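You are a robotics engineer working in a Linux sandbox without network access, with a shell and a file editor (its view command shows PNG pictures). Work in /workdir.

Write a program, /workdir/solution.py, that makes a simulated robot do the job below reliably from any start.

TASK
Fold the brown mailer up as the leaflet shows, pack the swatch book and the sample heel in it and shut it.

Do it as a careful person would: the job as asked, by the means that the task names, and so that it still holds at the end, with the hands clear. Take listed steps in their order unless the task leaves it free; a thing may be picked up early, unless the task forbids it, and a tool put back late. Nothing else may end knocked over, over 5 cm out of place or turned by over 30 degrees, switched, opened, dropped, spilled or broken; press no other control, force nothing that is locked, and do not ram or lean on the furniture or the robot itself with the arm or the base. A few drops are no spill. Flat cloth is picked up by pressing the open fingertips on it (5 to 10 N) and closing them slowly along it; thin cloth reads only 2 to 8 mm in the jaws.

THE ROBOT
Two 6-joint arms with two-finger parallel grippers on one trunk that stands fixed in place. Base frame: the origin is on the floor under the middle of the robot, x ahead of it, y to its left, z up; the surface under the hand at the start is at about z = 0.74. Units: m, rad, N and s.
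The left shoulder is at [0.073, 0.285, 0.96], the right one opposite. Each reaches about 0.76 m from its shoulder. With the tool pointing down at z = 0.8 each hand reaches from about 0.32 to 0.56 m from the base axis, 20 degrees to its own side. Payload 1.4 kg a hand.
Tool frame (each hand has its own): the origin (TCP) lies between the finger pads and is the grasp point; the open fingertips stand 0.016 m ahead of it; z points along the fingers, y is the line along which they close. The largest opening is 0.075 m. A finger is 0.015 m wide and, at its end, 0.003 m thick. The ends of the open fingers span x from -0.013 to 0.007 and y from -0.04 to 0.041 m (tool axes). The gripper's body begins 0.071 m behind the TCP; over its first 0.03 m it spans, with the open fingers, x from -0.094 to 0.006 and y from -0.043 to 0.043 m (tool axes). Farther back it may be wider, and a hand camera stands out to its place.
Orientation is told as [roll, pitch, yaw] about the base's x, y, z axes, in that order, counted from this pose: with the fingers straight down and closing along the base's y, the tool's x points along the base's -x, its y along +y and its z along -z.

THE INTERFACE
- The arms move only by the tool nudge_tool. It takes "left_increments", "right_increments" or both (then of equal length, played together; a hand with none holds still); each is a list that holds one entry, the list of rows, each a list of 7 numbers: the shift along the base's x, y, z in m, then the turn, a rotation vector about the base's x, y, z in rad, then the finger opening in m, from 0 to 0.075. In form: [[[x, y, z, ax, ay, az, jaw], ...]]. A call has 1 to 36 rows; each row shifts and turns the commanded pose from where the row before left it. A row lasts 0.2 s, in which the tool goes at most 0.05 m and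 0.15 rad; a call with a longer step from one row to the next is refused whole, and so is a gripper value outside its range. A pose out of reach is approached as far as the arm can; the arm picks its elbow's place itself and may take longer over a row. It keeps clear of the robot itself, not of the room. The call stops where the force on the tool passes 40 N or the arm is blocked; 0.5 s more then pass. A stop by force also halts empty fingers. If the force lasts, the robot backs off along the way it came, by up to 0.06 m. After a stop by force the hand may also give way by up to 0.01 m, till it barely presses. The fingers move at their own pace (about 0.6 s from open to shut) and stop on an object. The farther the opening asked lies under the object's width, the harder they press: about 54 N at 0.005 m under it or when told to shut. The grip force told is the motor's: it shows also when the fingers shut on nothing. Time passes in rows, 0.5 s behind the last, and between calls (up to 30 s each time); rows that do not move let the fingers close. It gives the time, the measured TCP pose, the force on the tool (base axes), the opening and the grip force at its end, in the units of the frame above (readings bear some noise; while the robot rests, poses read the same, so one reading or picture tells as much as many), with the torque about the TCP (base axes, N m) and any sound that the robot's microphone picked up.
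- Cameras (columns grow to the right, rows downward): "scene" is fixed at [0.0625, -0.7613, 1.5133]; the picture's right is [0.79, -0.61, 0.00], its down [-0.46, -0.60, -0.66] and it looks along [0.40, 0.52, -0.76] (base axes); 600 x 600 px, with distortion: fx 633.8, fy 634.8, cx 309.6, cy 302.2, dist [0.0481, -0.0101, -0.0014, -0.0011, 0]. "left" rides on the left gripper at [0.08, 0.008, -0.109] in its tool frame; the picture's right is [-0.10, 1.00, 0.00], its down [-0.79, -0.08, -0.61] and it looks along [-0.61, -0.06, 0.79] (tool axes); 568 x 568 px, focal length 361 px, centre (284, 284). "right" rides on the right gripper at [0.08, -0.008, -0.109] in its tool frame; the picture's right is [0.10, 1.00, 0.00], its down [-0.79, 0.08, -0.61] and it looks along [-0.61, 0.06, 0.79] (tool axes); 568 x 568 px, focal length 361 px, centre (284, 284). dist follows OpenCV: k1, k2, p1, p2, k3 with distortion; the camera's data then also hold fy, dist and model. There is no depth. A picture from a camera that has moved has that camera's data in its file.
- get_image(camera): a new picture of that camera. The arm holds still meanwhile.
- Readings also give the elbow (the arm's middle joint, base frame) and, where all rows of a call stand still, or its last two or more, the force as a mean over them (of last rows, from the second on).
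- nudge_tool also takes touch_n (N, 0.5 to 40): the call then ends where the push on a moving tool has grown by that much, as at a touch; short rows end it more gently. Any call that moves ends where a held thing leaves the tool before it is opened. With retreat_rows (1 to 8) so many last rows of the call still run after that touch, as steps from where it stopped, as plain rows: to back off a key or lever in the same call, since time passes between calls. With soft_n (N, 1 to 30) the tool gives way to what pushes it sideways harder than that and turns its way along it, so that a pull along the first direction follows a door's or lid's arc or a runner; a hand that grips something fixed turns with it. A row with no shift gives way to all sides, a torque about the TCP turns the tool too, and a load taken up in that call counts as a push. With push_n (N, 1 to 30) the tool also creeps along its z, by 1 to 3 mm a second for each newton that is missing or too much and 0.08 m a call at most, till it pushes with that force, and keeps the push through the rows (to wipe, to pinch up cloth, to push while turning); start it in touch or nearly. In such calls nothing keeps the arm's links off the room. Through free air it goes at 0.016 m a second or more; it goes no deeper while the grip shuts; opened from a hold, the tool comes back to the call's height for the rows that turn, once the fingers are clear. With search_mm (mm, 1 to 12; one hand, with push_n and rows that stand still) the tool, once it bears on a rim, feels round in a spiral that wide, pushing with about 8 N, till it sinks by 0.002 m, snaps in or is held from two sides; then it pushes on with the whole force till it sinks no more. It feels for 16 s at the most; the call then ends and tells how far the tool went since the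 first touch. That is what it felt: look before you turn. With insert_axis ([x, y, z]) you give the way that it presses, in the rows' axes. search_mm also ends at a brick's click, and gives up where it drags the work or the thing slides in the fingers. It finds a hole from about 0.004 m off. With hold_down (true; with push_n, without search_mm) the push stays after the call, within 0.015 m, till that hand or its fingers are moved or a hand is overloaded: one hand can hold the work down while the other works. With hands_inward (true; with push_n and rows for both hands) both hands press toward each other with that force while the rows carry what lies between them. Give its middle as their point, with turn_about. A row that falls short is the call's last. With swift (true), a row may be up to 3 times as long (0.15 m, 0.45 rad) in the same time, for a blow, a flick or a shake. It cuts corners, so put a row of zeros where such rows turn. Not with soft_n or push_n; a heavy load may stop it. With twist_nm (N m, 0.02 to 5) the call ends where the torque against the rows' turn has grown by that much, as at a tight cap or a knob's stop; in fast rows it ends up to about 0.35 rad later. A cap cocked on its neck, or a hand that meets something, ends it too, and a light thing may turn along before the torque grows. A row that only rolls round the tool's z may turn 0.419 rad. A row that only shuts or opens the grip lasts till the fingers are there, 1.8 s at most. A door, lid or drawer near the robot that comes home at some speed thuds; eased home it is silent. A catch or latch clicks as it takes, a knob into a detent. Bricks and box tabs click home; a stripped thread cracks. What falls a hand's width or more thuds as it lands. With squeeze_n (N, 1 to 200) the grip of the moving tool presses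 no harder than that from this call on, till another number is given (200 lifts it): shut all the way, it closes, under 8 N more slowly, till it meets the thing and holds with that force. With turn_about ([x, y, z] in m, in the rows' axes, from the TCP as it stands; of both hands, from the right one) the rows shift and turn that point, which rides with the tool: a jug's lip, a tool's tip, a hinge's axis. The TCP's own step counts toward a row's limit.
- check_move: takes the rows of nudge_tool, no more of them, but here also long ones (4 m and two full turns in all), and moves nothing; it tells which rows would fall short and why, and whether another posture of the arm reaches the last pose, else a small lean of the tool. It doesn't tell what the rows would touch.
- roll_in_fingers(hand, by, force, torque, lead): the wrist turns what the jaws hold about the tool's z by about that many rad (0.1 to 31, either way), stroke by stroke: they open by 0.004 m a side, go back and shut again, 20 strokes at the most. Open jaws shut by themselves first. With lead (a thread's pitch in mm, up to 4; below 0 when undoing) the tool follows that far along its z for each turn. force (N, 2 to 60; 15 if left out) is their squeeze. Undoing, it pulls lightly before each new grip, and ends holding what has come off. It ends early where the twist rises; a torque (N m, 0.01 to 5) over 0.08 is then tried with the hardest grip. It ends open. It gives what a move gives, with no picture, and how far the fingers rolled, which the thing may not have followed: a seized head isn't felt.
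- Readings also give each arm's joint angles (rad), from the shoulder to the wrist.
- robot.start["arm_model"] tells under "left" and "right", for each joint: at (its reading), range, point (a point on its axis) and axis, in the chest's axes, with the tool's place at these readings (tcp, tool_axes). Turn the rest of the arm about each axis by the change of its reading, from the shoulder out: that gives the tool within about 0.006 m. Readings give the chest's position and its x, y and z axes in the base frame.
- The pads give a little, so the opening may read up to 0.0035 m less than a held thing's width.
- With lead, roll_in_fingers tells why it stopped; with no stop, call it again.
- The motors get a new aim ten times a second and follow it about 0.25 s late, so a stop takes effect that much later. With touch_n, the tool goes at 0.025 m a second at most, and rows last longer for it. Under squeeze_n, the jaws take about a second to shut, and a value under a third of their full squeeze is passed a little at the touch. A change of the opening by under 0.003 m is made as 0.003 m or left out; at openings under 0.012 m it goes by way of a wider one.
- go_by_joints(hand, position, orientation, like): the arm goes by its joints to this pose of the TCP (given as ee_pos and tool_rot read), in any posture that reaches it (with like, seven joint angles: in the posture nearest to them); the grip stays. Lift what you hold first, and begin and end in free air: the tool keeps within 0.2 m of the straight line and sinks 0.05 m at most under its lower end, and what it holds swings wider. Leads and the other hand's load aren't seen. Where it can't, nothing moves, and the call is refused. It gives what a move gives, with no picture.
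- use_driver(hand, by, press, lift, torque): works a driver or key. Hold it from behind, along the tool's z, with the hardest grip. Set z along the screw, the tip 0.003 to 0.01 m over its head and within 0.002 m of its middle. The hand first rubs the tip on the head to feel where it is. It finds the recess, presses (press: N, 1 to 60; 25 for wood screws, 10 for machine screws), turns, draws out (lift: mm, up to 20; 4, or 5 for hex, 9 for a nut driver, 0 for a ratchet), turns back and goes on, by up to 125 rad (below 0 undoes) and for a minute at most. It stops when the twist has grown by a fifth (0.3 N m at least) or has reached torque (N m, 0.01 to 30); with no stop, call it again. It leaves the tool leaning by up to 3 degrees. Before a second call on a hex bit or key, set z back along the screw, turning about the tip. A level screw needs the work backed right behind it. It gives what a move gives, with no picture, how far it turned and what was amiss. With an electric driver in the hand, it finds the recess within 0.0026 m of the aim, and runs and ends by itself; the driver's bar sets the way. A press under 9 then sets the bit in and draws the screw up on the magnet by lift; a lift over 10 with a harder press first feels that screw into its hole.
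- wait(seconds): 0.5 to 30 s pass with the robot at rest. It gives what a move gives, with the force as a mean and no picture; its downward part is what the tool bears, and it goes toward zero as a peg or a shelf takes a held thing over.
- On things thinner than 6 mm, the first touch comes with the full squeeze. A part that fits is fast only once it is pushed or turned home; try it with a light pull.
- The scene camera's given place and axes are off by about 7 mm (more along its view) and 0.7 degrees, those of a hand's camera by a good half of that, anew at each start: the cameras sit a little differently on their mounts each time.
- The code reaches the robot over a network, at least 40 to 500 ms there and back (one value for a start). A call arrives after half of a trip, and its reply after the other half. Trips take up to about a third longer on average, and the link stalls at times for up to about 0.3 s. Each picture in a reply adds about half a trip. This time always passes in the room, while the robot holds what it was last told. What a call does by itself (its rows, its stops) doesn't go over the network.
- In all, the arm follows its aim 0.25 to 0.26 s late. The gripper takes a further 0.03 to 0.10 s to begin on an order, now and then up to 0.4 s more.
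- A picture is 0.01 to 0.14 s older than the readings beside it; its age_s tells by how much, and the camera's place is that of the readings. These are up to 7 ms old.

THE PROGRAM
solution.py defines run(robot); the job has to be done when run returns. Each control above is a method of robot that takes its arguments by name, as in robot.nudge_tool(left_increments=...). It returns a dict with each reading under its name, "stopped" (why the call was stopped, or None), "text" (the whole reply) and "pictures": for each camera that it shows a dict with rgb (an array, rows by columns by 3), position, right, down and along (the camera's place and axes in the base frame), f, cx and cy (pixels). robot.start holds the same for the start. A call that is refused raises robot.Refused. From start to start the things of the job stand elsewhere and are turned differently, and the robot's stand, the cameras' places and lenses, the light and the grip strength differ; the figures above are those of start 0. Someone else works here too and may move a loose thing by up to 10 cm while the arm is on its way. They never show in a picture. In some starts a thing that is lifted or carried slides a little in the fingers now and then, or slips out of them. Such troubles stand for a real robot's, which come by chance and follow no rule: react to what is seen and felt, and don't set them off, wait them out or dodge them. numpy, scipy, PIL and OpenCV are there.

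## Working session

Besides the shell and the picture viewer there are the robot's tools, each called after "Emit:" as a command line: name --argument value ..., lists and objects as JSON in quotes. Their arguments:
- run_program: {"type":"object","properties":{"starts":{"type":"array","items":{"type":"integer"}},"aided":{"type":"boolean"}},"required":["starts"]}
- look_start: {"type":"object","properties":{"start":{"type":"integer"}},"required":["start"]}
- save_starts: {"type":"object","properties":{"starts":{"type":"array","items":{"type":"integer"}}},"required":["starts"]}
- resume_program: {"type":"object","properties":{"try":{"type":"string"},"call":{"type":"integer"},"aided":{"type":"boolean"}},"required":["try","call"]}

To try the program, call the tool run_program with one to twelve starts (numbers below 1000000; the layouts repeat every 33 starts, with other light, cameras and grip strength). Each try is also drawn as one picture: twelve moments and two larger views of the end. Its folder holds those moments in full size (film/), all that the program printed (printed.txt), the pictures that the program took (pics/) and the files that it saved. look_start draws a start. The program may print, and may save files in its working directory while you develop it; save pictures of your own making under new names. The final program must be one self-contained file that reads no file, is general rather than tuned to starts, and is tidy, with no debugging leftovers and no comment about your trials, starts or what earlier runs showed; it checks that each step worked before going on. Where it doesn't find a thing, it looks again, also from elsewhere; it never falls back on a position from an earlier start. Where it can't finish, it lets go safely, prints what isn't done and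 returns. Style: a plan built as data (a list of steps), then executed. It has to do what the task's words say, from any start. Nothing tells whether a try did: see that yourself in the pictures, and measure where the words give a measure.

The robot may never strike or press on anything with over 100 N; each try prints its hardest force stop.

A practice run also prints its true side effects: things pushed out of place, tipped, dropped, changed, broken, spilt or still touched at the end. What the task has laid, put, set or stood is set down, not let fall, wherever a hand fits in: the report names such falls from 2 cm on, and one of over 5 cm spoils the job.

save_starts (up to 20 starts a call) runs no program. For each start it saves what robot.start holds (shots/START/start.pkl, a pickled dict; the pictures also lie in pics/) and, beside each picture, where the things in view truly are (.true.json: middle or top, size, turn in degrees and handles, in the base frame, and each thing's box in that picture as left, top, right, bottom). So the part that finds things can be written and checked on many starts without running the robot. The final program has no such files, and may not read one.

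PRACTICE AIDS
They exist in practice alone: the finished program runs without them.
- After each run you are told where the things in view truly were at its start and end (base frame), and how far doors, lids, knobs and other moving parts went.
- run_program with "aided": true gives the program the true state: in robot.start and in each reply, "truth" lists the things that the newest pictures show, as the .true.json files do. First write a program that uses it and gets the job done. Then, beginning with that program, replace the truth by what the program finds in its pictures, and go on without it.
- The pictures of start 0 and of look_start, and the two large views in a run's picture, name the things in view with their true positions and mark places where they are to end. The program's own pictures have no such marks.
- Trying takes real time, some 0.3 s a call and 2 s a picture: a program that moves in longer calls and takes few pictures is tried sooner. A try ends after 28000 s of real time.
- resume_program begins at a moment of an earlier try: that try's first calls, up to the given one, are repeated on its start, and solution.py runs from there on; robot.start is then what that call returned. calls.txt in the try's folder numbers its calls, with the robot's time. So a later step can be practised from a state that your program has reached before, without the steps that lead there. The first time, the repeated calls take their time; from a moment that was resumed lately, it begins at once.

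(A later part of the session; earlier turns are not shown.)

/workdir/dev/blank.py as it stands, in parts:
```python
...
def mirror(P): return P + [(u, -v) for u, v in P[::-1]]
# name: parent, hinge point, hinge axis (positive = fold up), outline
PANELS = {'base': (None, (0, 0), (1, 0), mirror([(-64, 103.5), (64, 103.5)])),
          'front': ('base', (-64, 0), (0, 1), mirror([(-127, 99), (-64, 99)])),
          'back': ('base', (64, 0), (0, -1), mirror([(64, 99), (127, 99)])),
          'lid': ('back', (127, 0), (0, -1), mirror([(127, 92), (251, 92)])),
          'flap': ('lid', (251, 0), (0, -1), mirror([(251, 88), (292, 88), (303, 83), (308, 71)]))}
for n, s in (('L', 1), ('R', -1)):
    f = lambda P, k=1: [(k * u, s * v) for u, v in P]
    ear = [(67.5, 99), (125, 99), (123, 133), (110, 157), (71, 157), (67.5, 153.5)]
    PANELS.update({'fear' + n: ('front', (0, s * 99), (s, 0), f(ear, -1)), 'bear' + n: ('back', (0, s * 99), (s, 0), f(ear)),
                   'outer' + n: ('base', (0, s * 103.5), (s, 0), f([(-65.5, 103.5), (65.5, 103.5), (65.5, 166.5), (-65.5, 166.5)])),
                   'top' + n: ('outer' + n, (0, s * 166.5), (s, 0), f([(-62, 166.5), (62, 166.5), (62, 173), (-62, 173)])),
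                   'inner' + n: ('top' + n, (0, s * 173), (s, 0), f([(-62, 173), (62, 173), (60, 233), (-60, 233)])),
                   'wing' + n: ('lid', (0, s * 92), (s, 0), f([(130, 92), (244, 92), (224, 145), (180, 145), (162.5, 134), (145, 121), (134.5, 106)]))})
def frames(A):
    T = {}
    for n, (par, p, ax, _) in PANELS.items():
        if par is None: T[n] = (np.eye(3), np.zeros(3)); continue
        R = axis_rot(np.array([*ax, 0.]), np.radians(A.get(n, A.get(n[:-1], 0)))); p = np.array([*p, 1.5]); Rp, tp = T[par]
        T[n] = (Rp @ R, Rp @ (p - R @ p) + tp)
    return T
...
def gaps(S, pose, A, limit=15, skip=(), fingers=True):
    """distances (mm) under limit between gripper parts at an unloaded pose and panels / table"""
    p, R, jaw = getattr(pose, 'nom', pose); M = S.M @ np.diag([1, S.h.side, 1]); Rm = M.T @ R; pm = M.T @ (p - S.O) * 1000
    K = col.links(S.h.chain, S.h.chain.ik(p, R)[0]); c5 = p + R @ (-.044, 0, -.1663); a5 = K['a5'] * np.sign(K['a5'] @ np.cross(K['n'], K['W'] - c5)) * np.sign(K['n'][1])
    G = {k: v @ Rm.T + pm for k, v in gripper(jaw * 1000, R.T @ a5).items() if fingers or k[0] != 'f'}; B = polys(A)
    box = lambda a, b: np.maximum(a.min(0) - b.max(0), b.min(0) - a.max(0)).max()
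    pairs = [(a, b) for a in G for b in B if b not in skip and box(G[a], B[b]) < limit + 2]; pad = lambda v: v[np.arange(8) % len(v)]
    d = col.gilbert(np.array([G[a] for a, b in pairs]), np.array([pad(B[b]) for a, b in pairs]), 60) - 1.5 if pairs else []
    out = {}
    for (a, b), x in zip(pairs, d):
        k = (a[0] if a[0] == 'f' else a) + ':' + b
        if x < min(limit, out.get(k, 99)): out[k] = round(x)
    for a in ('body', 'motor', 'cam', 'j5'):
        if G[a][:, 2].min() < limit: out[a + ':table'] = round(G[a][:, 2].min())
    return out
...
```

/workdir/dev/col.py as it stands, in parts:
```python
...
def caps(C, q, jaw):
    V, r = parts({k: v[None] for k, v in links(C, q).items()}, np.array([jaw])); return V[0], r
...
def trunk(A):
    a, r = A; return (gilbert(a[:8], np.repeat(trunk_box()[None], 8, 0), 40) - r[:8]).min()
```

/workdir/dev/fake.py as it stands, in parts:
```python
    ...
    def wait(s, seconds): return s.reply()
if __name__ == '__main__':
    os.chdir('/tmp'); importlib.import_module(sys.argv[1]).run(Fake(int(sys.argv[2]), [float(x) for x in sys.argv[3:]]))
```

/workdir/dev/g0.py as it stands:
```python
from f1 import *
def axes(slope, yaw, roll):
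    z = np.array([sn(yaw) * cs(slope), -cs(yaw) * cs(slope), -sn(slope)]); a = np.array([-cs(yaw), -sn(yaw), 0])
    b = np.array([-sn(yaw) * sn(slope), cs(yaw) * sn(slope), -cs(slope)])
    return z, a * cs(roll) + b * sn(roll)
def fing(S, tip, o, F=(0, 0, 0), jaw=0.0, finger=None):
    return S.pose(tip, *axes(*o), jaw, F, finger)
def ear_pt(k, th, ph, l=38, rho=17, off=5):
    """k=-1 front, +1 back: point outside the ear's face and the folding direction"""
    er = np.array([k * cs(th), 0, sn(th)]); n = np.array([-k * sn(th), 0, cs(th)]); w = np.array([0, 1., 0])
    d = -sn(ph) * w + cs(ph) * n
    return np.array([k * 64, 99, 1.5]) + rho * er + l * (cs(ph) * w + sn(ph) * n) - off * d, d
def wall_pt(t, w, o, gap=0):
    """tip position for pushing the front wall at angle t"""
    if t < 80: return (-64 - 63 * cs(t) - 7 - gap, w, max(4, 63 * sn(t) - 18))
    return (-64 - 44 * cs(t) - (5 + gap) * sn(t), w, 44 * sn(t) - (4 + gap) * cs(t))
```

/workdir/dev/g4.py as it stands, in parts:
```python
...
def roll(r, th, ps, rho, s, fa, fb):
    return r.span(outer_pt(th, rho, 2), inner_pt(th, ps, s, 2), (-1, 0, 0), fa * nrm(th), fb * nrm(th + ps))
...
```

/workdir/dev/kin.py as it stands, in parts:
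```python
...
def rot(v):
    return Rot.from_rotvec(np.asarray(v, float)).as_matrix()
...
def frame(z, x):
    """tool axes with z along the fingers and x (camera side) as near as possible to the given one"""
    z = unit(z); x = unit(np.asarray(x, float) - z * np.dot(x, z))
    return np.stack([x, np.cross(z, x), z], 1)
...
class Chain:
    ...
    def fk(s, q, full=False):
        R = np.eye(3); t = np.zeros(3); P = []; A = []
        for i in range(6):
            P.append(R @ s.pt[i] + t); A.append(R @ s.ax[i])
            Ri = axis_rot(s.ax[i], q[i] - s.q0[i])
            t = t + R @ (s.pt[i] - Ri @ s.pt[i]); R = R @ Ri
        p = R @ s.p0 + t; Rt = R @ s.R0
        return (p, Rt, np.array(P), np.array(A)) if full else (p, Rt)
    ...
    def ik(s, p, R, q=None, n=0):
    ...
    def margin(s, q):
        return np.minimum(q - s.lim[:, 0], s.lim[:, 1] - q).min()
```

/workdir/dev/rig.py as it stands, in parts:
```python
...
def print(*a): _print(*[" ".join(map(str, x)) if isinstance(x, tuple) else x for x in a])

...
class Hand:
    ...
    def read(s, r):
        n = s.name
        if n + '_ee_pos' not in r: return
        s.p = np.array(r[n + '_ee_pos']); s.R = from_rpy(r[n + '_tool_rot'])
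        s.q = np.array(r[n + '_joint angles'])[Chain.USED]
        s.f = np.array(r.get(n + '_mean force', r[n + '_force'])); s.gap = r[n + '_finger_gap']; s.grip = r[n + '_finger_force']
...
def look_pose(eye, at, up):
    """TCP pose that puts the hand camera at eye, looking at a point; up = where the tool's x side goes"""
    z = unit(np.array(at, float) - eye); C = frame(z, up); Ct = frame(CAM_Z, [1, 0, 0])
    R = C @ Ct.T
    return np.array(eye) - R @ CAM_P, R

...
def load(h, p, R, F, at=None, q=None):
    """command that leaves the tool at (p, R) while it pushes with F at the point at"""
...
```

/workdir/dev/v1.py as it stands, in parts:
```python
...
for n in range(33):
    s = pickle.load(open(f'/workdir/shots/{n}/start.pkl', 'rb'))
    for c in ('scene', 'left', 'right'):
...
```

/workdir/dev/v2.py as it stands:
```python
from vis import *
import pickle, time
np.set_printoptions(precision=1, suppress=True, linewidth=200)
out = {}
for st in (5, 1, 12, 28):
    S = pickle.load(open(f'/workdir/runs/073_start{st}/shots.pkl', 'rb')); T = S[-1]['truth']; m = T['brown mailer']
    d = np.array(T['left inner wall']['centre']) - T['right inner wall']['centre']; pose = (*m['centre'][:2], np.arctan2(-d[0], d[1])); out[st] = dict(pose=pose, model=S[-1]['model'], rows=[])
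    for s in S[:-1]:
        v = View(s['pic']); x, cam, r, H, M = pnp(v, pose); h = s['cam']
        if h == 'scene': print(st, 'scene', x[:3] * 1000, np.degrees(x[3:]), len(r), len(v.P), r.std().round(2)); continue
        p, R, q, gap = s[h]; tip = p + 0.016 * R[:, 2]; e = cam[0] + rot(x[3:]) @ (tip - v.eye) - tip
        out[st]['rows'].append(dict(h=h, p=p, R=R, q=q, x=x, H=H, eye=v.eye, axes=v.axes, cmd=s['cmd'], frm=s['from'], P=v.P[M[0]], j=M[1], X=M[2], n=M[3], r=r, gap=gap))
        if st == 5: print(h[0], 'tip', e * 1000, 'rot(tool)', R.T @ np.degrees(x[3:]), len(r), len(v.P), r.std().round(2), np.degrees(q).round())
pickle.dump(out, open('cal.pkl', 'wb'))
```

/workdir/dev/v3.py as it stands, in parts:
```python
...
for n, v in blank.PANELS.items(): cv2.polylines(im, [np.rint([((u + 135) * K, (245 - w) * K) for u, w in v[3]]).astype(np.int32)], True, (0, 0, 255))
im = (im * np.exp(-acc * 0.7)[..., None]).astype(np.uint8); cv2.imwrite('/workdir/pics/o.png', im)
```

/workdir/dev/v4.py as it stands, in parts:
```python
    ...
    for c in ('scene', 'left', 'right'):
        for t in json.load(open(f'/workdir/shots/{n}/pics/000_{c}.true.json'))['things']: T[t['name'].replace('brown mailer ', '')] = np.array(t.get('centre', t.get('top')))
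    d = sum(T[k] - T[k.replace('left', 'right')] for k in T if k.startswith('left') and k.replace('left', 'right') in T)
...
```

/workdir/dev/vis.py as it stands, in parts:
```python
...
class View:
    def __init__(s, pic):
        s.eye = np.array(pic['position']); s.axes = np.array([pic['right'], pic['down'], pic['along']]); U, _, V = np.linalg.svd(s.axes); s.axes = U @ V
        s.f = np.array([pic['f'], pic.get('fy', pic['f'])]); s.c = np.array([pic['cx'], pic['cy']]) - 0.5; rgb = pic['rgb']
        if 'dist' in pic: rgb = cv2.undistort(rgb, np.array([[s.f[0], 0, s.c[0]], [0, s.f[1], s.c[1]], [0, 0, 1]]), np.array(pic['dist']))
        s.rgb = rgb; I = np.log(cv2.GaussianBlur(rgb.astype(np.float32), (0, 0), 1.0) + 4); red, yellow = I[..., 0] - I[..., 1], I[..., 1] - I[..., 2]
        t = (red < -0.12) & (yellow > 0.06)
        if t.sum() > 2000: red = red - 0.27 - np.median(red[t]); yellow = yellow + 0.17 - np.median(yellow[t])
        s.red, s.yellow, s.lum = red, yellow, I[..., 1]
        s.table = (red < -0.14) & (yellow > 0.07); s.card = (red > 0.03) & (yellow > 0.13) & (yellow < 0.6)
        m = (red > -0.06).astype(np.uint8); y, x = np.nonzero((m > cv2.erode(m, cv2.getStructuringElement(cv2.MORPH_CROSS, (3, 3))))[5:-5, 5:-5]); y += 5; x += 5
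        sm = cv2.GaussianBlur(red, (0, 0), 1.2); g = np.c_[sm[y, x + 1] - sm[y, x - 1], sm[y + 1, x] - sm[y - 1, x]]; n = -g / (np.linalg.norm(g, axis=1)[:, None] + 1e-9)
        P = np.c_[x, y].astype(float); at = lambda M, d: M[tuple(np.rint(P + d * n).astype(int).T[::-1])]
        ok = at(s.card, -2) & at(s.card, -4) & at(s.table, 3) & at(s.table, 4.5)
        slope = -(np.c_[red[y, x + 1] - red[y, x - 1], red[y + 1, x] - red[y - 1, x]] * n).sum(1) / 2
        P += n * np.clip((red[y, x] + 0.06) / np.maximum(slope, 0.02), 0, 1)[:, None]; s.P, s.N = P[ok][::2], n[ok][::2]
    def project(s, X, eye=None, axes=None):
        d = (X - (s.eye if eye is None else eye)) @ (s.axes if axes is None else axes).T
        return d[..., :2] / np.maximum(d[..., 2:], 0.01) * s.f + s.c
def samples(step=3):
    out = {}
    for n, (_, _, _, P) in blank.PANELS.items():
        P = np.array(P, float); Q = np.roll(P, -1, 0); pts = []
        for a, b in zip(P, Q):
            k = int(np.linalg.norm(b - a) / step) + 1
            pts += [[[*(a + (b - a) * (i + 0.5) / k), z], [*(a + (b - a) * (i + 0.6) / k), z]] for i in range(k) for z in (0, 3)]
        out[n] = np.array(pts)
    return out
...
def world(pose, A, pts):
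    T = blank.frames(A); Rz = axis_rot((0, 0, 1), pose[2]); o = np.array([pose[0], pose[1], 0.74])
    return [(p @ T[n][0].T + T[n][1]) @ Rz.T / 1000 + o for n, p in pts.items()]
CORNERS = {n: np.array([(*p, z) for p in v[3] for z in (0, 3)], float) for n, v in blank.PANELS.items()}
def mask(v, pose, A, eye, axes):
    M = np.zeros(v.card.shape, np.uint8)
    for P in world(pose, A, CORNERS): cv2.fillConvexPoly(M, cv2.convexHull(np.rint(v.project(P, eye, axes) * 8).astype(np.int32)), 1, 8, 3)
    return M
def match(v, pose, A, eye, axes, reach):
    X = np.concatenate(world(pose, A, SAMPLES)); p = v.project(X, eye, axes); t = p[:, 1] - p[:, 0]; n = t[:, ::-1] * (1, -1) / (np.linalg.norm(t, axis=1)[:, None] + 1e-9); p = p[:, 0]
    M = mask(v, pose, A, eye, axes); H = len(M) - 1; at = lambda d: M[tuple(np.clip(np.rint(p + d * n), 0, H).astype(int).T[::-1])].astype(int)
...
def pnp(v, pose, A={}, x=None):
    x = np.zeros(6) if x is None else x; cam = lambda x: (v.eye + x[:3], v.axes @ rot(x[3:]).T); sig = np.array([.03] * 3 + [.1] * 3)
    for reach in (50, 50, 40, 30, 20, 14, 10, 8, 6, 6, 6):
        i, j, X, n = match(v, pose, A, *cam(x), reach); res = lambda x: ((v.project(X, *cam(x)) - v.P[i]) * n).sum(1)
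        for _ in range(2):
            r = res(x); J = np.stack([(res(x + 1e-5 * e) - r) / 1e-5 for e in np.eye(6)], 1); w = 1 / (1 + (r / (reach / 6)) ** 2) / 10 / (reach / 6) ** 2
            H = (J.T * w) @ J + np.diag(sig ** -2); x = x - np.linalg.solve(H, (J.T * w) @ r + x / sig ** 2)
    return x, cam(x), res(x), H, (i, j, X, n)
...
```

```bash
cd /workdir/dev && python3 - <<'E'
s=open('blank.py').read()
a=s.index("PANELS = {"); b=s.index("def frames(A)")
s=s[:a]+'''PANELS = {'base': (None, (0, 0), (1, 0), mirror([(-64, 103.5), (64, 103.5)])),
          'front': ('base', (-64, 0), (0, 1), mirror([(-127, 99.4), (-64, 99.4)])),
          'back': ('base', (64, 0), (0, -1), mirror([(64, 99.4), (127.4, 99.4)])),
          'lid': ('back', (127.4, 0), (0, -1), mirror([(127.4, 92.6), (251.5, 92.6)])),
          'flap': ('lid', (251.5, 0), (0, -1), mirror([(251.5, 87.5), (290.2, 87.5), (301.4, 81.2), (307.6, 70)]))}
for n, s in (('L', 1), ('R', -1)):
    f = lambda P, k=1: [(k * u, s * v) for u, v in P]
    ear = [(67.5, 99.4), (125, 99.4), (122.6, 134.4), (108.9, 159.7), (71, 159.7), (67.5, 156.5)]
    PANELS.update({'fear' + n: ('front', (0, s * 99.4), (s, 0), f(ear, -1)), 'bear' + n: ('back', (0, s * 99.4), (s, 0), f(ear)),
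                   'outer' + n: ('base', (0, s * 103.5), (s, 0), f([(-65.5, 103.5), (65.5, 103.5), (65.5, 166.6), (-65.5, 166.6)])),
                   'top' + n: ('outer' + n, (0, s * 166.6), (s, 0), f([(-61.5, 166.6), (61.5, 166.6), (61.3, 173.1), (-61.3, 173.1)])),
                   'inner' + n: ('top' + n, (0, s * 173.1), (s, 0), f([(-61.3, 173.1), (61.3, 173.1), (58.5, 233.7), (46.9, 233.7), (43.8, 236.5), (23.4, 236.5), (20.3, 233.7), (-20.3, 233.7), (-23.4, 236.5), (-43.8, 236.5), (-46.9, 233.7), (-58.5, 233.7)])),
                   'wing' + n: ('lid', (0, s * 92.6), (s, 0), f([(127.5, 92.6), (244.4, 92.6), (225.5, 145.9), (181.7, 145.9), (161.6, 134.4), (144.7, 121.5), (135.1, 110)]))})
'''+s[b:]
s=s.replace("pad = lambda v: v[np.arange(8) % len(v)]","pad = lambda v: v[np.arange(12) % len(v)]")
open('blank.py','w').write(s)
s=open('vis.py').read()
s=s.replace("0.02), 0, 1)[:, None];","0.02), 0, 1)[:, None] + 0.26 * n;")
s=s.replace("""    for P in world(pose, A, CORNERS): cv2.fillConvexPoly(M, cv2.convexHull(np.rint(v.project(P, eye, axes) * 8).astype(np.int32)), 1, 8, 3)
""","""    for P in world(pose, A, CORNERS):
        p = np.rint(v.project(P, eye, axes) * 8).astype(np.int32); a, b = p[::2], p[1::2]
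        for f in (a, b, *np.stack([a, b, np.roll(b, 1, 0), np.roll(a, 1, 0)], 1)): cv2.fillPoly(M, [np.ascontiguousarray(f)], 1, 8, 3)
""")
s=s.replace("8, 6, 6, 6):","8, 6, 5, 4, 4):").replace("def samples(step=3)","def samples(step=2)")
open('vis.py','w').write(s)
E
python3 v2.py | tail -8
cat > v6.py <<'E'
from kin import *
import pickle
np.set_printoptions(precision=1, suppress=True, linewidth=220)
out = pickle.load(open('cal.pkl', 'rb'))
def skew(v): return np.array([[0, -v[2], v[1]], [v[2], 0, -v[0]], [-v[1], v[0], 0]])
def grav(C, q):
    p, R, P, A = C.fk(q, True); com = [(P[1] + P[2]) / 2, (P[2] + P[3]) / 2, P[4], P[5], p + R @ (-0.02, 0, -0.11)]; m = [1.4, 1.0, .4, .4, .8]
    return np.array([sum(np.cross(c - P[j], (0, 0, -9.8 * k)) @ A[j] for c, k in list(zip(com, m))[max(0, j - 1):]) for j in range(6)])
def cols(C, r):
    p, R, P, A = C.fk(r['q'], True); J = np.vstack([np.cross(A, r['eye'] - P).T, A.T]); t = grav(C, r['q'])
    B = np.eye(6); B[:3, 3:] = -skew(r['eye'] - P[0]); q = r['q']
    return dict(off=(J * np.pi / 180, 3), mountp=(np.vstack([R, 0 * R]) / 1000, 3), mountr=(np.vstack([0 * R, R]) * np.pi / 180, .3), flex=(J * t * np.pi / 180, 2), lash=(J * np.sign(t + 1e-3 * (r['frm'] - r['cmd'])) * np.pi / 180, 1),
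                drag=(J * np.sign(r['frm'] - r['cmd']) * np.pi / 180, 1), base=(B * np.r_[[.001] * 3, [np.pi / 1800] * 3], 3), gain=(J * (q - (0.5, 0.4, 1.6, 1, 1.5, 0)) * np.pi / 180, 1))
def fit(use, show=False):
    E = []; chi = []
    for st, o in out.items():
        for h in ('left', 'right'):
            C = Chain(o['model'][h]); rows = [r for r in o['rows'] if r['h'] == h]; K = [cols(C, r) for r in rows]; J = [np.hstack([k[u][0] for u in use]) for k in K]
            sig = np.concatenate([np.full(K[0][u][0].shape[1], K[0][u][1]) for u in use]) * 1.0; W = [np.linalg.inv(np.linalg.inv(r['H']) + np.diag([.0005 ** 2] * 3 + [.001 ** 2] * 3)) for r in rows]
            def solve(skip): return np.linalg.solve(np.diag(sig ** -2) + sum(j.T @ w @ j for i, (j, w) in enumerate(zip(J, W)) if i != skip), sum(j.T @ w @ r['x'] for i, (j, w, r) in enumerate(zip(J, W, rows)) if i != skip))
            if show: print(st, h[0], solve(-1))
            for i, r in enumerate(rows):
                e = r['x'] - J[i] @ solve(i); E.append(np.r_[(e[:3] + np.cross(e[3:], r['p'] + 0.016 * r['R'][:, 2] - r['eye'])) * 1000, np.degrees(e[3:]) * 10])
    print(use, np.sqrt(np.mean(np.square(E), 0)), np.median(np.abs(E), 0) * 1.48)
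m = ['mountp', 'mountr']
fit(m); fit(['off'] + m, True)
for k in ('flex', 'lash', 'drag', 'base', 'gain'): fit(['off', k] + m)
fit(['off', 'flex', 'lash', 'drag', 'base', 'gain'] + m)
E
python3 v6.py
```

```text
r tip [ 6.6 -6.8  4.7] rot(tool) [-1.5  2.8 -2.9] 568 619 0.22 [ 49.  23.  92.  73. 123. -36.]
r tip [-1.5 -1.2 -2. ] rot(tool) [-3.5  0.1 -2.3] 406 422 0.21 [ 20.  21.  75.  70. 103. -95.]
r tip [ 2.7 -9.6  3.8] rot(tool) [ 1.6  2.6 -0.6] 593 684 0.23 [28. 19. 96. 67. 80. 26.]
r tip [ 1.8 -4.2  4.1] rot(tool) [-0.   2.7  0.2] 489 642 0.26 [ 3. 33. 86. 69. 57. -1.]
r tip [ 1.9 -1.6 -1.2] rot(tool) [1.5 1.  1.3] 563 679 0.24 [ -3.  11. 132.  28.  35.  59.]
1 scene [-1.6 12.4 -6.3] [ 0.4 -0.4  0.9] 210 438 0.19
12 scene [  6.5 -15.7 -10.1] [0.4 0.1 0.3] 337 490 0.2
28 scene [ 1.  -8.1 -5.5] [-0.3 -0.2 -0.1] 349 601 0.23
['mountp', 'mountr'] [ 3.7  4.8  3.6 17.  13.2  6.2] [ 3.4  3.7  2.7 13.7  8.4  3.7]
5 l [ 0.1  0.5 -0.7  1.8  1.9 -0.4 -6.7 -1.8  6.7 -0.2 -0.   0. ]
5 r [-0.7  1.4 -3.2  5.   0.2 -2.  -3.3 -2.3  3.3  0.   0.3  0. ]
1 l [-1.1  1.6 -2.1  5.   0.9 -2.2 -2.2  4.4  0.9 -0.8  0.  -0.1]
1 r [ 0.   0.1 -0.5  0.9  0.2 -1.5 -3.9  1.2  4.5  0.6 -0.5 -0.1]
12 l [ 0.3  0.2  0.2 -0.   1.5 -0.2  0.7 -1.2 -7.3 -0.1 -0.3  0. ]
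12 r [ 0.1  0.  -1.1  2.6  1.4  2.4 -2.4  1.4 10.   0.1 -0.1 -0. ]
28 l [-0.8  0.1  1.2 -0.6 -1.3  4.  -4.4 -1.4  5.  -0.8 -0.3 -0. ]
28 r [-0.5  0.2 -1.   1.7  0.2 -1.3 -1.9 -4.1  4.7  0.3 -0.1  0.1]
['off', 'mountp', 'mountr'] [2.2 1.8 2.1 3.  2.5 1.9] [1.9 1.5 1.4 2.6 2.2 2.2]
['off', 'flex', 'mountp', 'mountr'] [1.7 1.8 1.8 2.8 2.3 1.8] [1.5 1.5 1.3 2.4 2.4 1.8]
['off', 'lash', 'mountp', 'mountr'] [1.8 1.6 2.3 2.8 2.  1.4] [1.7 1.3 1.5 2.4 1.8 1.4]
['off', 'drag', 'mountp', 'mountr'] [1.8 1.5 2.3 2.9 2.3 1.4] [1.7 1.4 1.6 2.6 2.3 1.3]
['off', 'base', 'mountp', 'mountr'] [1.  0.9 0.7 1.6 1.8 1.6] [0.9 0.9 0.6 1.7 1.9 2. ]
['off', 'gain', 'mountp', 'mountr'] [1.5 1.4 2.  2.7 2.5 1.8] [1.4 1.5 1.1 2.2 2.6 1.6]
['off', 'flex', 'lash', 'drag', 'base', 'gain', 'mountp', 'mountr'] [0.6 0.6 0.6 1.1 1.  0.7] [0.5 0.6 0.4 0.9 1.  0.6]
```

```bash
cd /workdir/dev && python3 - <<'E'
s=open('v6.py').read()
s=s[:s.index("m = ['mountp'")]
s=s.replace("base=(B *","shift=(np.eye(6)[:, :3] / 1000, 10), tilt=(B[:, 3:] * np.pi / 1800, 3), base=(B *")
s+='''
if __name__ == '__main__':
    m = ['mountp', 'mountr']
    fit(['off', 'shift'] + m, True)
    for k in ('flex', 'lash', 'drag', 'tilt', 'gain'): fit(['off', 'shift'] + m + [k], k in ('flex', 'lash', 'drag'))
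    fit(['off', 'shift'] + m + ['flex', 'drag'], True)
'''
open('v6.py','w').write(s)
E
python3 v6.py
```

```text
5 l [ 0.2 -0.1  0.9  1.   1.9 -0.3  5.4 -3.4  0.6 -4.7 -2.6  3.7 -0.2 -0.1  0.1]
5 r [-0.3 -0.4  0.9  2.9  0.2 -1.6 13.6  2.3  0.7 -2.1 -1.1 -2.3 -0.1  0.2  0. ]
1 l [-0.3  0.2  0.2  4.2  1.  -1.4 13.5 -5.1 -5.1  2.9  2.2 -6.8 -0.8 -0.2 -0. ]
1 r [ 0.  -0.6  1.2 -0.   0.2 -1.5  4.9  1.5  1.  -2.9  1.3  2.7  0.6 -0.5 -0.1]
12 l [-0.3  0.7 -0.1 -0.1  1.4 -0.7 -6.5 -3.6  2.3  0.6 -0.4 -7.  -0.3 -0.2  0. ]
12 r [ 0.4 -0.7  0.4  1.8  1.4  2.7  7.  -1.1 -2.2 -0.1  1.8  5.6  0.  -0.2 -0. ]
28 l [-0.8  0.3  0.5 -0.3 -1.3  4.  -2.4  2.8  0.9 -6.  -1.   7.5 -0.7 -0.3 -0. ]
28 r [-0.3 -0.9  1.6  0.4  0.1 -1.2  8.1  1.8  1.2 -0.7 -3.9  1.3  0.3 -0.2  0.1]
['off', 'shift', 'mountp', 'mountr'] [1.2 1.1 1.  2.2 2.  1.8] [1.2 1.  0.7 2.2 1.6 2. ]
5 l [ 0.3 -0.7  0.7  0.9  1.9 -0.3  6.4 -3.9  0.9 -4.4 -2.6  4.1 -0.2 -0.1  0.1  0.   0.   0.1  0.2  0.3  0.9]
5 r [-0.3 -1.2  1.6  2.9  0.2 -1.5 15.1  2.7 -0.7 -1.4 -0.8 -3.  -0.1  0.2  0.   0.   0.1 -0.1  0.5  0.1  1.2]
1 l [-0.3 -0.5 -0.2  4.1  1.  -1.4 14.4 -5.2 -3.   3.4  2.4 -4.3 -0.8 -0.1 -0.   0.   0.   0.1  0.4  0.9  1.3]
1 r [ 0.1 -1.1  1.4  0.1  0.2 -1.4  5.5  0.8  0.3 -2.4  1.2  2.5  0.5 -0.5 -0.1  0.   0.1 -0.   0.6 -0.2  1.8]
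12 l [-0.3  0.1  0.1  0.1  1.4 -0.7 -6.  -4.   1.1  0.7 -0.5 -6.2 -0.3 -0.1  0.   0.   0.  -0.1  0.5  0.5  0. ]
12 r [ 0.5 -1.3  0.9  1.5  1.5  2.8  8.8 -1.5 -1.7  0.7  1.9  4.7 -0.1 -0.2 -0.   0.   0.1 -0.   0.5 -0.1  2.7]
28 l [-0.9 -0.9  0.7 -0.5 -1.4  4.  -0.8  1.2  0.8 -5.6 -0.5  8.5 -0.7 -0.1 -0.   0.   0.1  0.1  0.4  0.7  0.8]
28 r [-0.1 -0.9  1.   0.3  0.3 -1.1  8.2  1.1  2.6 -0.7 -4.4  1.4  0.  -0.1  0.1  0.   0.   0.1  0.5  0.1  1.7]
['off', 'shift', 'mountp', 'mountr', 'flex'] [1.  1.1 0.9 1.9 1.7 1.6] [0.9 1.  0.8 1.8 1.6 1.6]
5 l [ 0.2  0.2  0.6  0.9  1.9 -0.3  4.9 -3.8  0.8 -3.9 -2.8  2.8 -0.2 -0.2  0.1  0.1  0.   0.1  0.1  0.   0. ]
5 r [-0.3  0.   0.2  3.1  0.3 -1.6 12.4  2.2 -0.9 -0.9 -1.1 -3.7 -0.1  0.1  0.   0.2  0.   0.   0.1 -0.  -0. ]
1 l [-0.3  0.3  0.2  3.9  1.1 -1.4 13.7 -4.7 -3.6  3.4  2.2 -6.4 -0.7 -0.3 -0.   0.1  0.   0.   0.2  0.1  0.1]
1 r [-0.  -0.1  0.6  0.1  0.2 -1.6  3.6  1.   2.7 -2.5  0.9  3.7  0.5 -0.5 -0.   0.1 -0.   0.1  0.2  0.1  0. ]
12 l [-0.4  0.8 -0.1 -0.1  1.4 -0.7 -5.7 -5.3  2.1  2.6 -0.7 -8.9 -0.3 -0.3  0.   0.1  0.1 -0.  -0.   0.1  0. ]
12 r [ 0.4 -0.3  0.2  1.7  1.5  2.7  6.8 -1.5 -1.2  0.7  1.7  4.9 -0.1 -0.2 -0.   0.1 -0.   0.   0.2  0.   0.1]
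28 l [-0.8  0.4  0.1 -0.2 -1.3  4.  -2.7  2.2 -0.5 -4.8 -0.6  6.9 -0.7 -0.4 -0.   0.1  0.   0.   0.2  0.   0.1]
28 r [-0.2 -0.4  0.8  0.8  0.2 -1.2  6.7  0.8  1.4 -0.5 -4.6  2.   0.  -0.1  0.1  0.1 -0.   0.1  0.2  0.1  0. ]
['off', 'shift', 'mountp', 'mountr', 'lash'] [1.  0.9 1.  1.9 1.5 1.1] [0.9 0.9 0.8 2.  1.4 1.2]
5 l [ 0.2  0.1  0.7  1.   1.9 -0.4  5.  -4.2 -0.2 -3.9 -2.7  2.3 -0.2 -0.2  0.1  0.1  0.   0.   0.1  0.   0. ]
5 r [-0.3 -0.1  0.2  3.3  0.3 -1.6 12.9  2.5 -2.  -0.9 -1.1 -4.  -0.1  0.   0.   0.2 -0.   0.   0.1 -0.1  0.1]
1 l [-0.3  0.2  0.1  4.4  1.1 -1.4 13.8 -5.5 -6.2  3.5  2.2 -7.2 -0.8 -0.2 -0.   0.1 -0.   0.   0.1  0.1  0.1]
1 r [ 0.  -0.3  0.9  0.1  0.2 -1.6  4.4  1.5  0.6 -2.2  1.   2.2  0.6 -0.6 -0.   0.1  0.   0.1  0.  -0.   0. ]
12 l [-0.4  1.  -0.5  0.1  1.4 -0.8 -6.3 -5.3  1.4  2.6 -0.6 -9.  -0.3 -0.3  0.   0.1 -0.  -0.   0.   0.1  0. ]
12 r [ 0.4 -0.4  0.2  1.9  1.5  2.7  6.7 -1.3 -2.8  0.4  1.5  4.3 -0.1 -0.2 -0.   0.1  0.1  0.1  0.1 -0.1  0.1]
28 l [-0.9  0.2  0.3  0.1 -1.3  3.9 -2.1  0.4 -3.1 -4.5 -0.7  5.  -0.7 -0.4 -0.   0.1 -0.1  0.   0.1  0.1  0. ]
28 r [-0.2 -0.5  0.8  0.9  0.1 -1.2  6.9  1.3 -0.4 -0.1 -4.8  0.8  0.2 -0.3  0.1  0.1  0.1  0.   0.1 -0.   0. ]
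['off', 'shift', 'mountp', 'mountr', 'drag'] [1.2 0.8 1.1 2.  1.9 1.1] [1.1 0.8 1.  1.9 1.7 1.1]
['off', 'shift', 'mountp', 'mountr', 'tilt'] [1.  0.9 0.7 1.5 1.8 1.6] [0.8 0.9 0.6 1.6 1.8 2. ]
['off', 'shift', 'mountp', 'mountr', 'gain'] [0.9 0.8 0.9 1.6 1.5 1.6] [0.9 0.8 0.8 1.6 1.6 1.3]
5 l [ 0.2 -0.4  0.8  0.9  1.9 -0.4  5.5 -4.3 -0.1 -3.9 -2.7  2.6 -0.2 -0.1  0.1  0.   0.   0.   0.2  0.2 -0.3  0.1  0.   0.   0.   0.   0.1]
5 r [-0.3 -0.4  0.3  3.1  0.3 -1.6 13.3  2.5 -2.  -0.8 -0.9 -4.3 -0.2  0.1  0.   0.   0.   0.   0.4 -0.1 -0.4  0.2 -0.  -0.   0.  -0.   0.1]
1 l [-0.3 -0.4 -0.1  4.   1.  -1.4 14.1 -5.5 -3.6  3.5  2.3 -5.4 -0.8 -0.1 -0.   0.   0.   0.1  0.5  1.1 -0.3  0.1  0.   0.1 -0.  -0.   0.1]
1 r [ 0.1 -0.7  1.   0.1  0.3 -1.5  4.7  0.8  0.7 -2.2  1.1  2.4  0.5 -0.6 -0.   0.   0.  -0.   0.5 -0.2  0.7  0.1  0.   0.   0.   0.   0.1]
12 l [-0.4  0.3 -1.1  0.1  1.4 -0.7 -6.  -5.2  0.8  2.3 -0.7 -8.2 -0.3 -0.2  0.   0.   0.   0.1  0.3  0.5 -0.5  0.1  0.  -0.   0.   0.   0. ]
12 r [ 0.5 -0.5  0.1  1.6  1.5  2.7  6.8 -1.5 -1.1  0.6  1.7  4.8 -0.1 -0.2 -0.   0.   0.   0.   0.4  0.   1.6  0.1  0.   0.   0.  -0.1  0.1]
28 l [-0.9 -0.7  0.7 -0.3 -1.4  3.9 -1.   0.3 -1.  -4.9 -0.6  6.8 -0.7 -0.2 -0.   0.   0.   0.   0.4  0.6  0.3  0.1 -0.   0.   0.   0.  -0. ]
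28 r [-0.  -0.8  0.5  0.6  0.3 -1.1  8.1  1.2  0.2 -0.1 -5.  -0.1 -0.  -0.3  0.1  0.   0.   0.1  0.3 -0.2  0.9  0.1  0.   0.1  0.1  0.   0.1]
['off', 'shift', 'mountp', 'mountr', 'flex', 'drag'] [1.1 0.9 1.1 1.9 1.6 1. ] [1.  0.8 0.8 2.  1.7 1. ]
```

```bash
cd /workdir/dev
cat > v7.py <<'E'
from v6 import *
np.set_printoptions(precision=2)
for st, o in out.items():
    for h in ('left', 'right'):
        C = Chain(o['model'][h]); rows = [r for r in o['rows'] if r['h'] == h]; E = np.degrees([r['q'] - r['cmd'] for r in rows]); S = np.sign([r['cmd'] - r['frm'] for r in rows]); G = np.array([grav(C, r['q']) for r in rows]); X = []
        for j in range(6):
            A = np.c_[-S[:, j], G[:, j]]; x = np.linalg.lstsq(A, E[:, j], rcond=1e-6)[0]; X.append([x[0], x[1] * abs(G[:, j]).mean(), (E[:, j] - A @ x).std()])
        X = np.array(X); e = np.array([(r['p'] - C.fk(r['cmd'])[0]) * 1000 for r in rows]); print(st, h[0], 'lag', X[:, 0], 'sag', X[:, 1], 'rest', X[:, 2], e.mean(0).round(1), e.std(0).round(1))
E
python3 v7.py
```

```text
5 l lag [0.1  0.33 0.24 0.21 0.21 0.16] sag [ 0.   -0.03  0.12  0.01  0.05 -0.07] rest [0.13 0.2  0.29 0.28 0.1  0.21] [-0.1 -0.4  0.3] [0.6 1.1 1.4]
5 r lag [0.15 0.38 0.4  0.14 0.39 0.17] sag [ 0.   -0.12  0.25 -0.04 -0.05  0.06] rest [0.12 0.32 0.4  0.35 0.09 0.2 ] [-0.7  0.  -1. ] [1.5 1.  1.6]
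1 l lag [0.13 0.39 0.26 0.1  0.2  0.11] sag [ 0.   -0.01  0.06  0.1   0.02  0.08] rest [0.16 0.22 0.32 0.38 0.13 0.18] [0.1 0.4 0.1] [1.4 0.9 2.1]
1 r lag [0.07 0.31 0.22 0.15 0.15 0.28] sag [0.   0.   0.16 0.09 0.05 0.08] rest [0.09 0.21 0.2  0.21 0.12 0.21] [-0.3 -0.3 -0.5] [0.8 0.7 1.4]
12 l lag [0.06 0.36 0.21 0.24 0.15 0.18] sag [ 0.    0.03  0.05 -0.05  0.1   0.06] rest [0.23 0.26 0.47 0.34 0.2  0.28] [-0.3 -0.4 -0.6] [1.1 1.2 1.8]
12 r lag [0.15 0.26 0.23 0.25 0.28 0.29] sag [ 0.    0.05 -0.06  0.06 -0.05 -0.06] rest [0.14 0.3  0.47 0.31 0.12 0.16] [-0.  -0.2 -0.2] [0.9 1.1 1.2]
28 l lag [0.11 0.2  0.24 0.22 0.19 0.27] sag [ 0.   -0.1   0.37 -0.05  0.12 -0.02] rest [0.16 0.31 0.49 0.36 0.16 0.23] [-0.8  0.2 -1. ] [1.2 1.3 1.7]
28 r lag [0.1  0.22 0.14 0.16 0.2  0.22] sag [ 0.   -0.12  0.21  0.03  0.05 -0.04] rest [0.21 0.24 0.31 0.22 0.08 0.26] [-0.2 -0.6 -0.9] [1.4 1.2 1.5]
```

```bash
cd /workdir/dev && cat > v8.py <<'E'
from vis import *
import pickle, json
g = np.mgrid[0.95:0.05:-0.004, 0.6:-0.7:-0.004].transpose(1, 2, 0); G = np.concatenate([g, np.full(g.shape[:2] + (1,), 0.741)], 2); ims = []
for n in range(33):
    s = pickle.load(open(f'/workdir/shots/{n}/start.pkl', 'rb')); v = View(s['pictures']['scene']); p = v.project(G).astype(np.float32); im = cv2.remap(v.rgb, p, None, cv2.INTER_LINEAR)
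    for P in world((0.39, 0, 0), {}, CORNERS): cv2.polylines(im, [np.rint(np.c_[0.6 - P[::2, 1], 0.95 - P[::2, 0]] * 250).astype(np.int32)], True, (0, 0, 255))
    cv2.putText(im, str(n), (3, 18), 0, 0.6, (255, 0, 0), 2); ims.append(im); T = {}
    for c in ('scene', 'left', 'right'):
        for t in json.load(open(f'/workdir/shots/{n}/pics/000_{c}.true.json'))['things']: T[t['name']] = t
    print(n, T['red cloth']['centre'][:2] if 'red cloth' in T else '', end='; ')
ims += [ims[0] * 0] * 3; cv2.imwrite('/workdir/pics/o.png', np.vstack([np.hstack(ims[i:i + 6]) for i in range(0, 36, 6)])[..., ::-1])
E
python3 v8.py
```

```text
0 ; 1 ; 2 ; 3 ; 4 ; 5 ; 6 ; 7 ; 8 ; 9 ; 10 ; 11 ; 12 ; 13 ; 14 ; 15 [0.632, -0.627]; 16 ; 17 ; 18 ; 19 ; 20 ; 21 ; 22 ; 23 ; 24 ; 25 ; 26 ; 27 ; 28 ; 29 ; 30 ; 31 ; 32 ; 
```

View /workdir/pics/o.png

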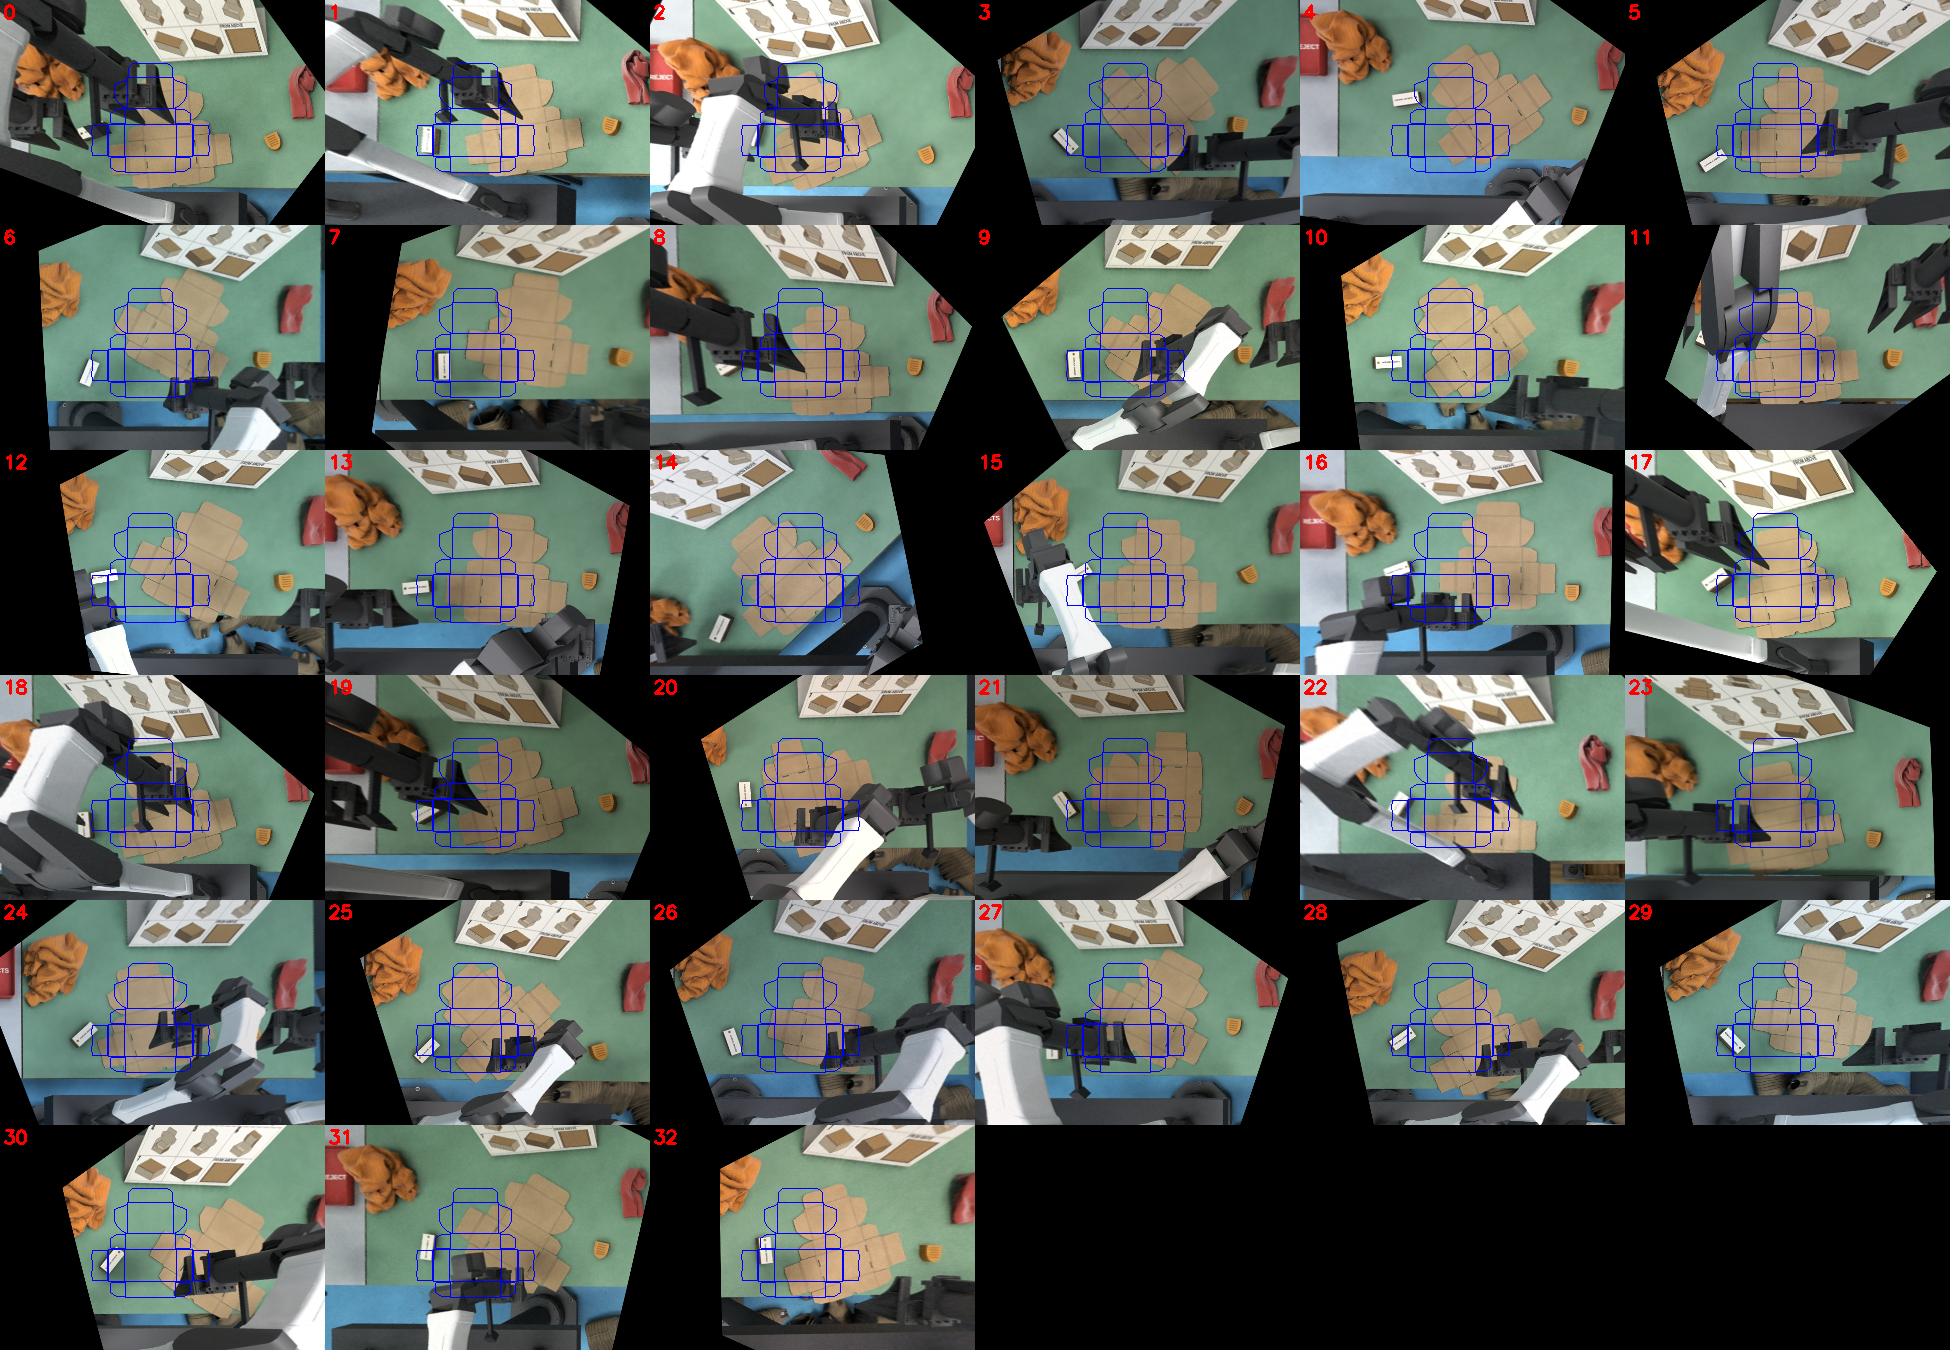

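```bash
cd /workdir/dev
cat > v9.py <<'E'
from v6 import *
from rig import look_pose
import col, cv2
o = out[5]; C = {1: Chain(o['model']['left']), -1: Chain(o['model']['right'])}; rng = np.random.default_rng(0)
def Jof(c, q, at):
    p, R, P, A = c.fk(q, True); return np.hstack([np.vstack([np.cross(A, at - P).T, A.T]), np.eye(6)[:, :3]]), p, R
sig = np.r_[np.radians([1, 1, 1.5, 3, 3, 3]), [.01] * 3, [.004] * 3, np.radians([.5] * 3)]
cases = [(1, (.45, -.12)), (-1, (.45, -.12)), (1, (.5, -.2)), (-1, (.5, -.2)), (1, (.36, -.03)), (-1, (.36, -.03))]; cand = []
while len(cand) < 250:
    eye = np.array([rng.uniform(.2, .5), rng.uniform(-0.05, .33), rng.uniform(.96, 1.15)]).round(2); a = rng.integers(-13, 14) * 10; I = []
    for s, c in cases:
        at = np.array([*c, .74]); e0 = eye * (1, s, 1); p, R = look_pose(e0, at, [-np.cos(np.radians(a)), s * np.sin(np.radians(a)), 0]); q, e = C[s].ik(p, R)
        K = col.caps(C[s], q, 0)
        if e or C[s].margin(q) < 0.08 or p[2] < 0.84 or min(q[4], np.pi - q[4]) < 0.4 or col.trunk(K) < 0.02 or K[0][..., 0].max() > 0.57: break
        J, p, R = Jof(C[s], q, at); M = np.block([[R, -skew(at - e0) @ R], [0 * R, R]]); d = np.linalg.norm(at - e0) / .33
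        N = np.diag([(.0007 * d * d) ** 2] * 3 + [(.002 * d) ** 2] * 3) + J[:, :6] @ J[:, :6].T * np.radians(.13) ** 2; J = np.hstack([J, M]); I.append(J.T @ np.linalg.solve(N, J))
    else: cand.append((eye, a, np.array(I)))
from g0 import axes
T = []
for s, c in cases:
    t = []
    for tip, o in (((.42, .235, .74), (90, 0, 0)), ((.45, .21, .745), (33, 0, 0)), ((.52, .14, .76), (35, 20, 0)), ((.35, .14, .76), (50, 10, 80)), ((.4, .056, .76), (60, 0, 90)), ((.51, .165, .74), (90, 0, 0))):
        z, x = axes(*o); R = frame(z * (1, s, 1), x * (1, s, 1)); tip = np.array(tip) * (1, s, 1); t.append(np.hstack([Jof(C[s], C[s].ik(tip - .016 * R[:, 2], R)[0], tip)[0][:3], np.zeros((3, 6))]))
    T.append(np.vstack(t))
T = np.array(T); cost = lambda S: np.sqrt(np.einsum('cij,cjk,cik->', T, np.linalg.inv(np.diag(sig ** -2) + sum(cand[i][2] for i in S)), T) / T.shape[0] / T.shape[1]) * 1000
S = []
for k in range(8):
    S.append(min(range(len(cand)), key=lambda i: cost(S + [i]) + (i in S)))
    for j in range(len(S)): S[j] = min(range(len(cand)), key=lambda i: cost(S[:j] + [i] + S[j + 1:]) + (i in S[:j] + S[j + 1:]))
    print(k + 1, round(cost(S), 2))
print(sorted([(int(cand[i][1]), ((cand[i][0] - (0, 0, .74)) * 1000).round().astype(int).tolist()) for i in S]))
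E
python3 v9.py
cat > v10.py <<'E'
import pickle, numpy as np, cv2
M = {(5, 'left'): (-4.7, -2.6, 3.7, -.2, -.1, .1), (5, 'right'): (-2.1, -1.1, -2.3, -.1, .2, 0), (1, 'left'): (2.9, 2.2, -6.8, -.8, -.2, 0), (1, 'right'): (-2.9, 1.3, 2.7, .6, -.5, -.1), (12, 'left'): (.6, -.4, -7, -.3, -.2, 0), (12, 'right'): (-.1, 1.8, 5.6, 0, -.2, 0), (28, 'left'): (-6, -1, 7.5, -.7, -.3, 0), (28, 'right'): (-.7, -3.9, 1.3, .3, -.2, .1)}
from vis import *
for (st, h), m in M.items():
    S = [s for s in pickle.load(open(f'/workdir/runs/073_start{st}/shots.pkl', 'rb'))[:-1] if s['cam'] == h and s[h][3] < 0.005]; s = S[0]; v = View(s['pic']); p, R = s[h][:2]
    I = np.median([x['pic']['rgb'].mean(2) for x in S], 0); W = I[200:270, 250:320] < 105; y = np.nonzero(W.sum(1) > 3)[0][0]; x = np.nonzero(W[y + 4])[0].mean()
    pr = v.project(p + R @ (.007, 0, .016), v.eye + R @ m[:3] / 1000, v.axes @ rot(R @ np.radians(m[3:])).T); print(st, h, x + 250, y + 200, ((pr - (x + 250, y + 200)) * 0.4).round(1), W[y + 4].sum() * .4)
E
python3 v10.py
```

```text
1 4.68
2 2.85
3 1.9
4 1.59
5 1.41
6 1.33
7 1.26
8 1.2
[(-70, [290, 40, 240]), (-60, [360, -40, 240]), (-50, [270, -50, 240]), (-20, [280, 260, 230]), (90, [400, 150, 240]), (100, [280, 330, 310]), (120, [470, 310, 240]), (130, [380, 60, 330])]
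5 left 286.5 236 [-0.8 -1.8] 4.800000000000001
5 right 285.5 237 [ 0.8 -2.4] 4.800000000000001
1 left 274.0 242 [-1.1 -2.7] 4.4
1 right 286.0 237 [-0.  -2.3] 4.4
12 left 281.0 235 [-0.6 -2. ] 4.4
12 right 280.0 248 [ 0.2 -2. ] 4.4
28 left 277.5 240 [-0.3 -2.9] 4.800000000000001
28 right 298.5 243 [-0.5 -2.4] 4.800000000000001
```

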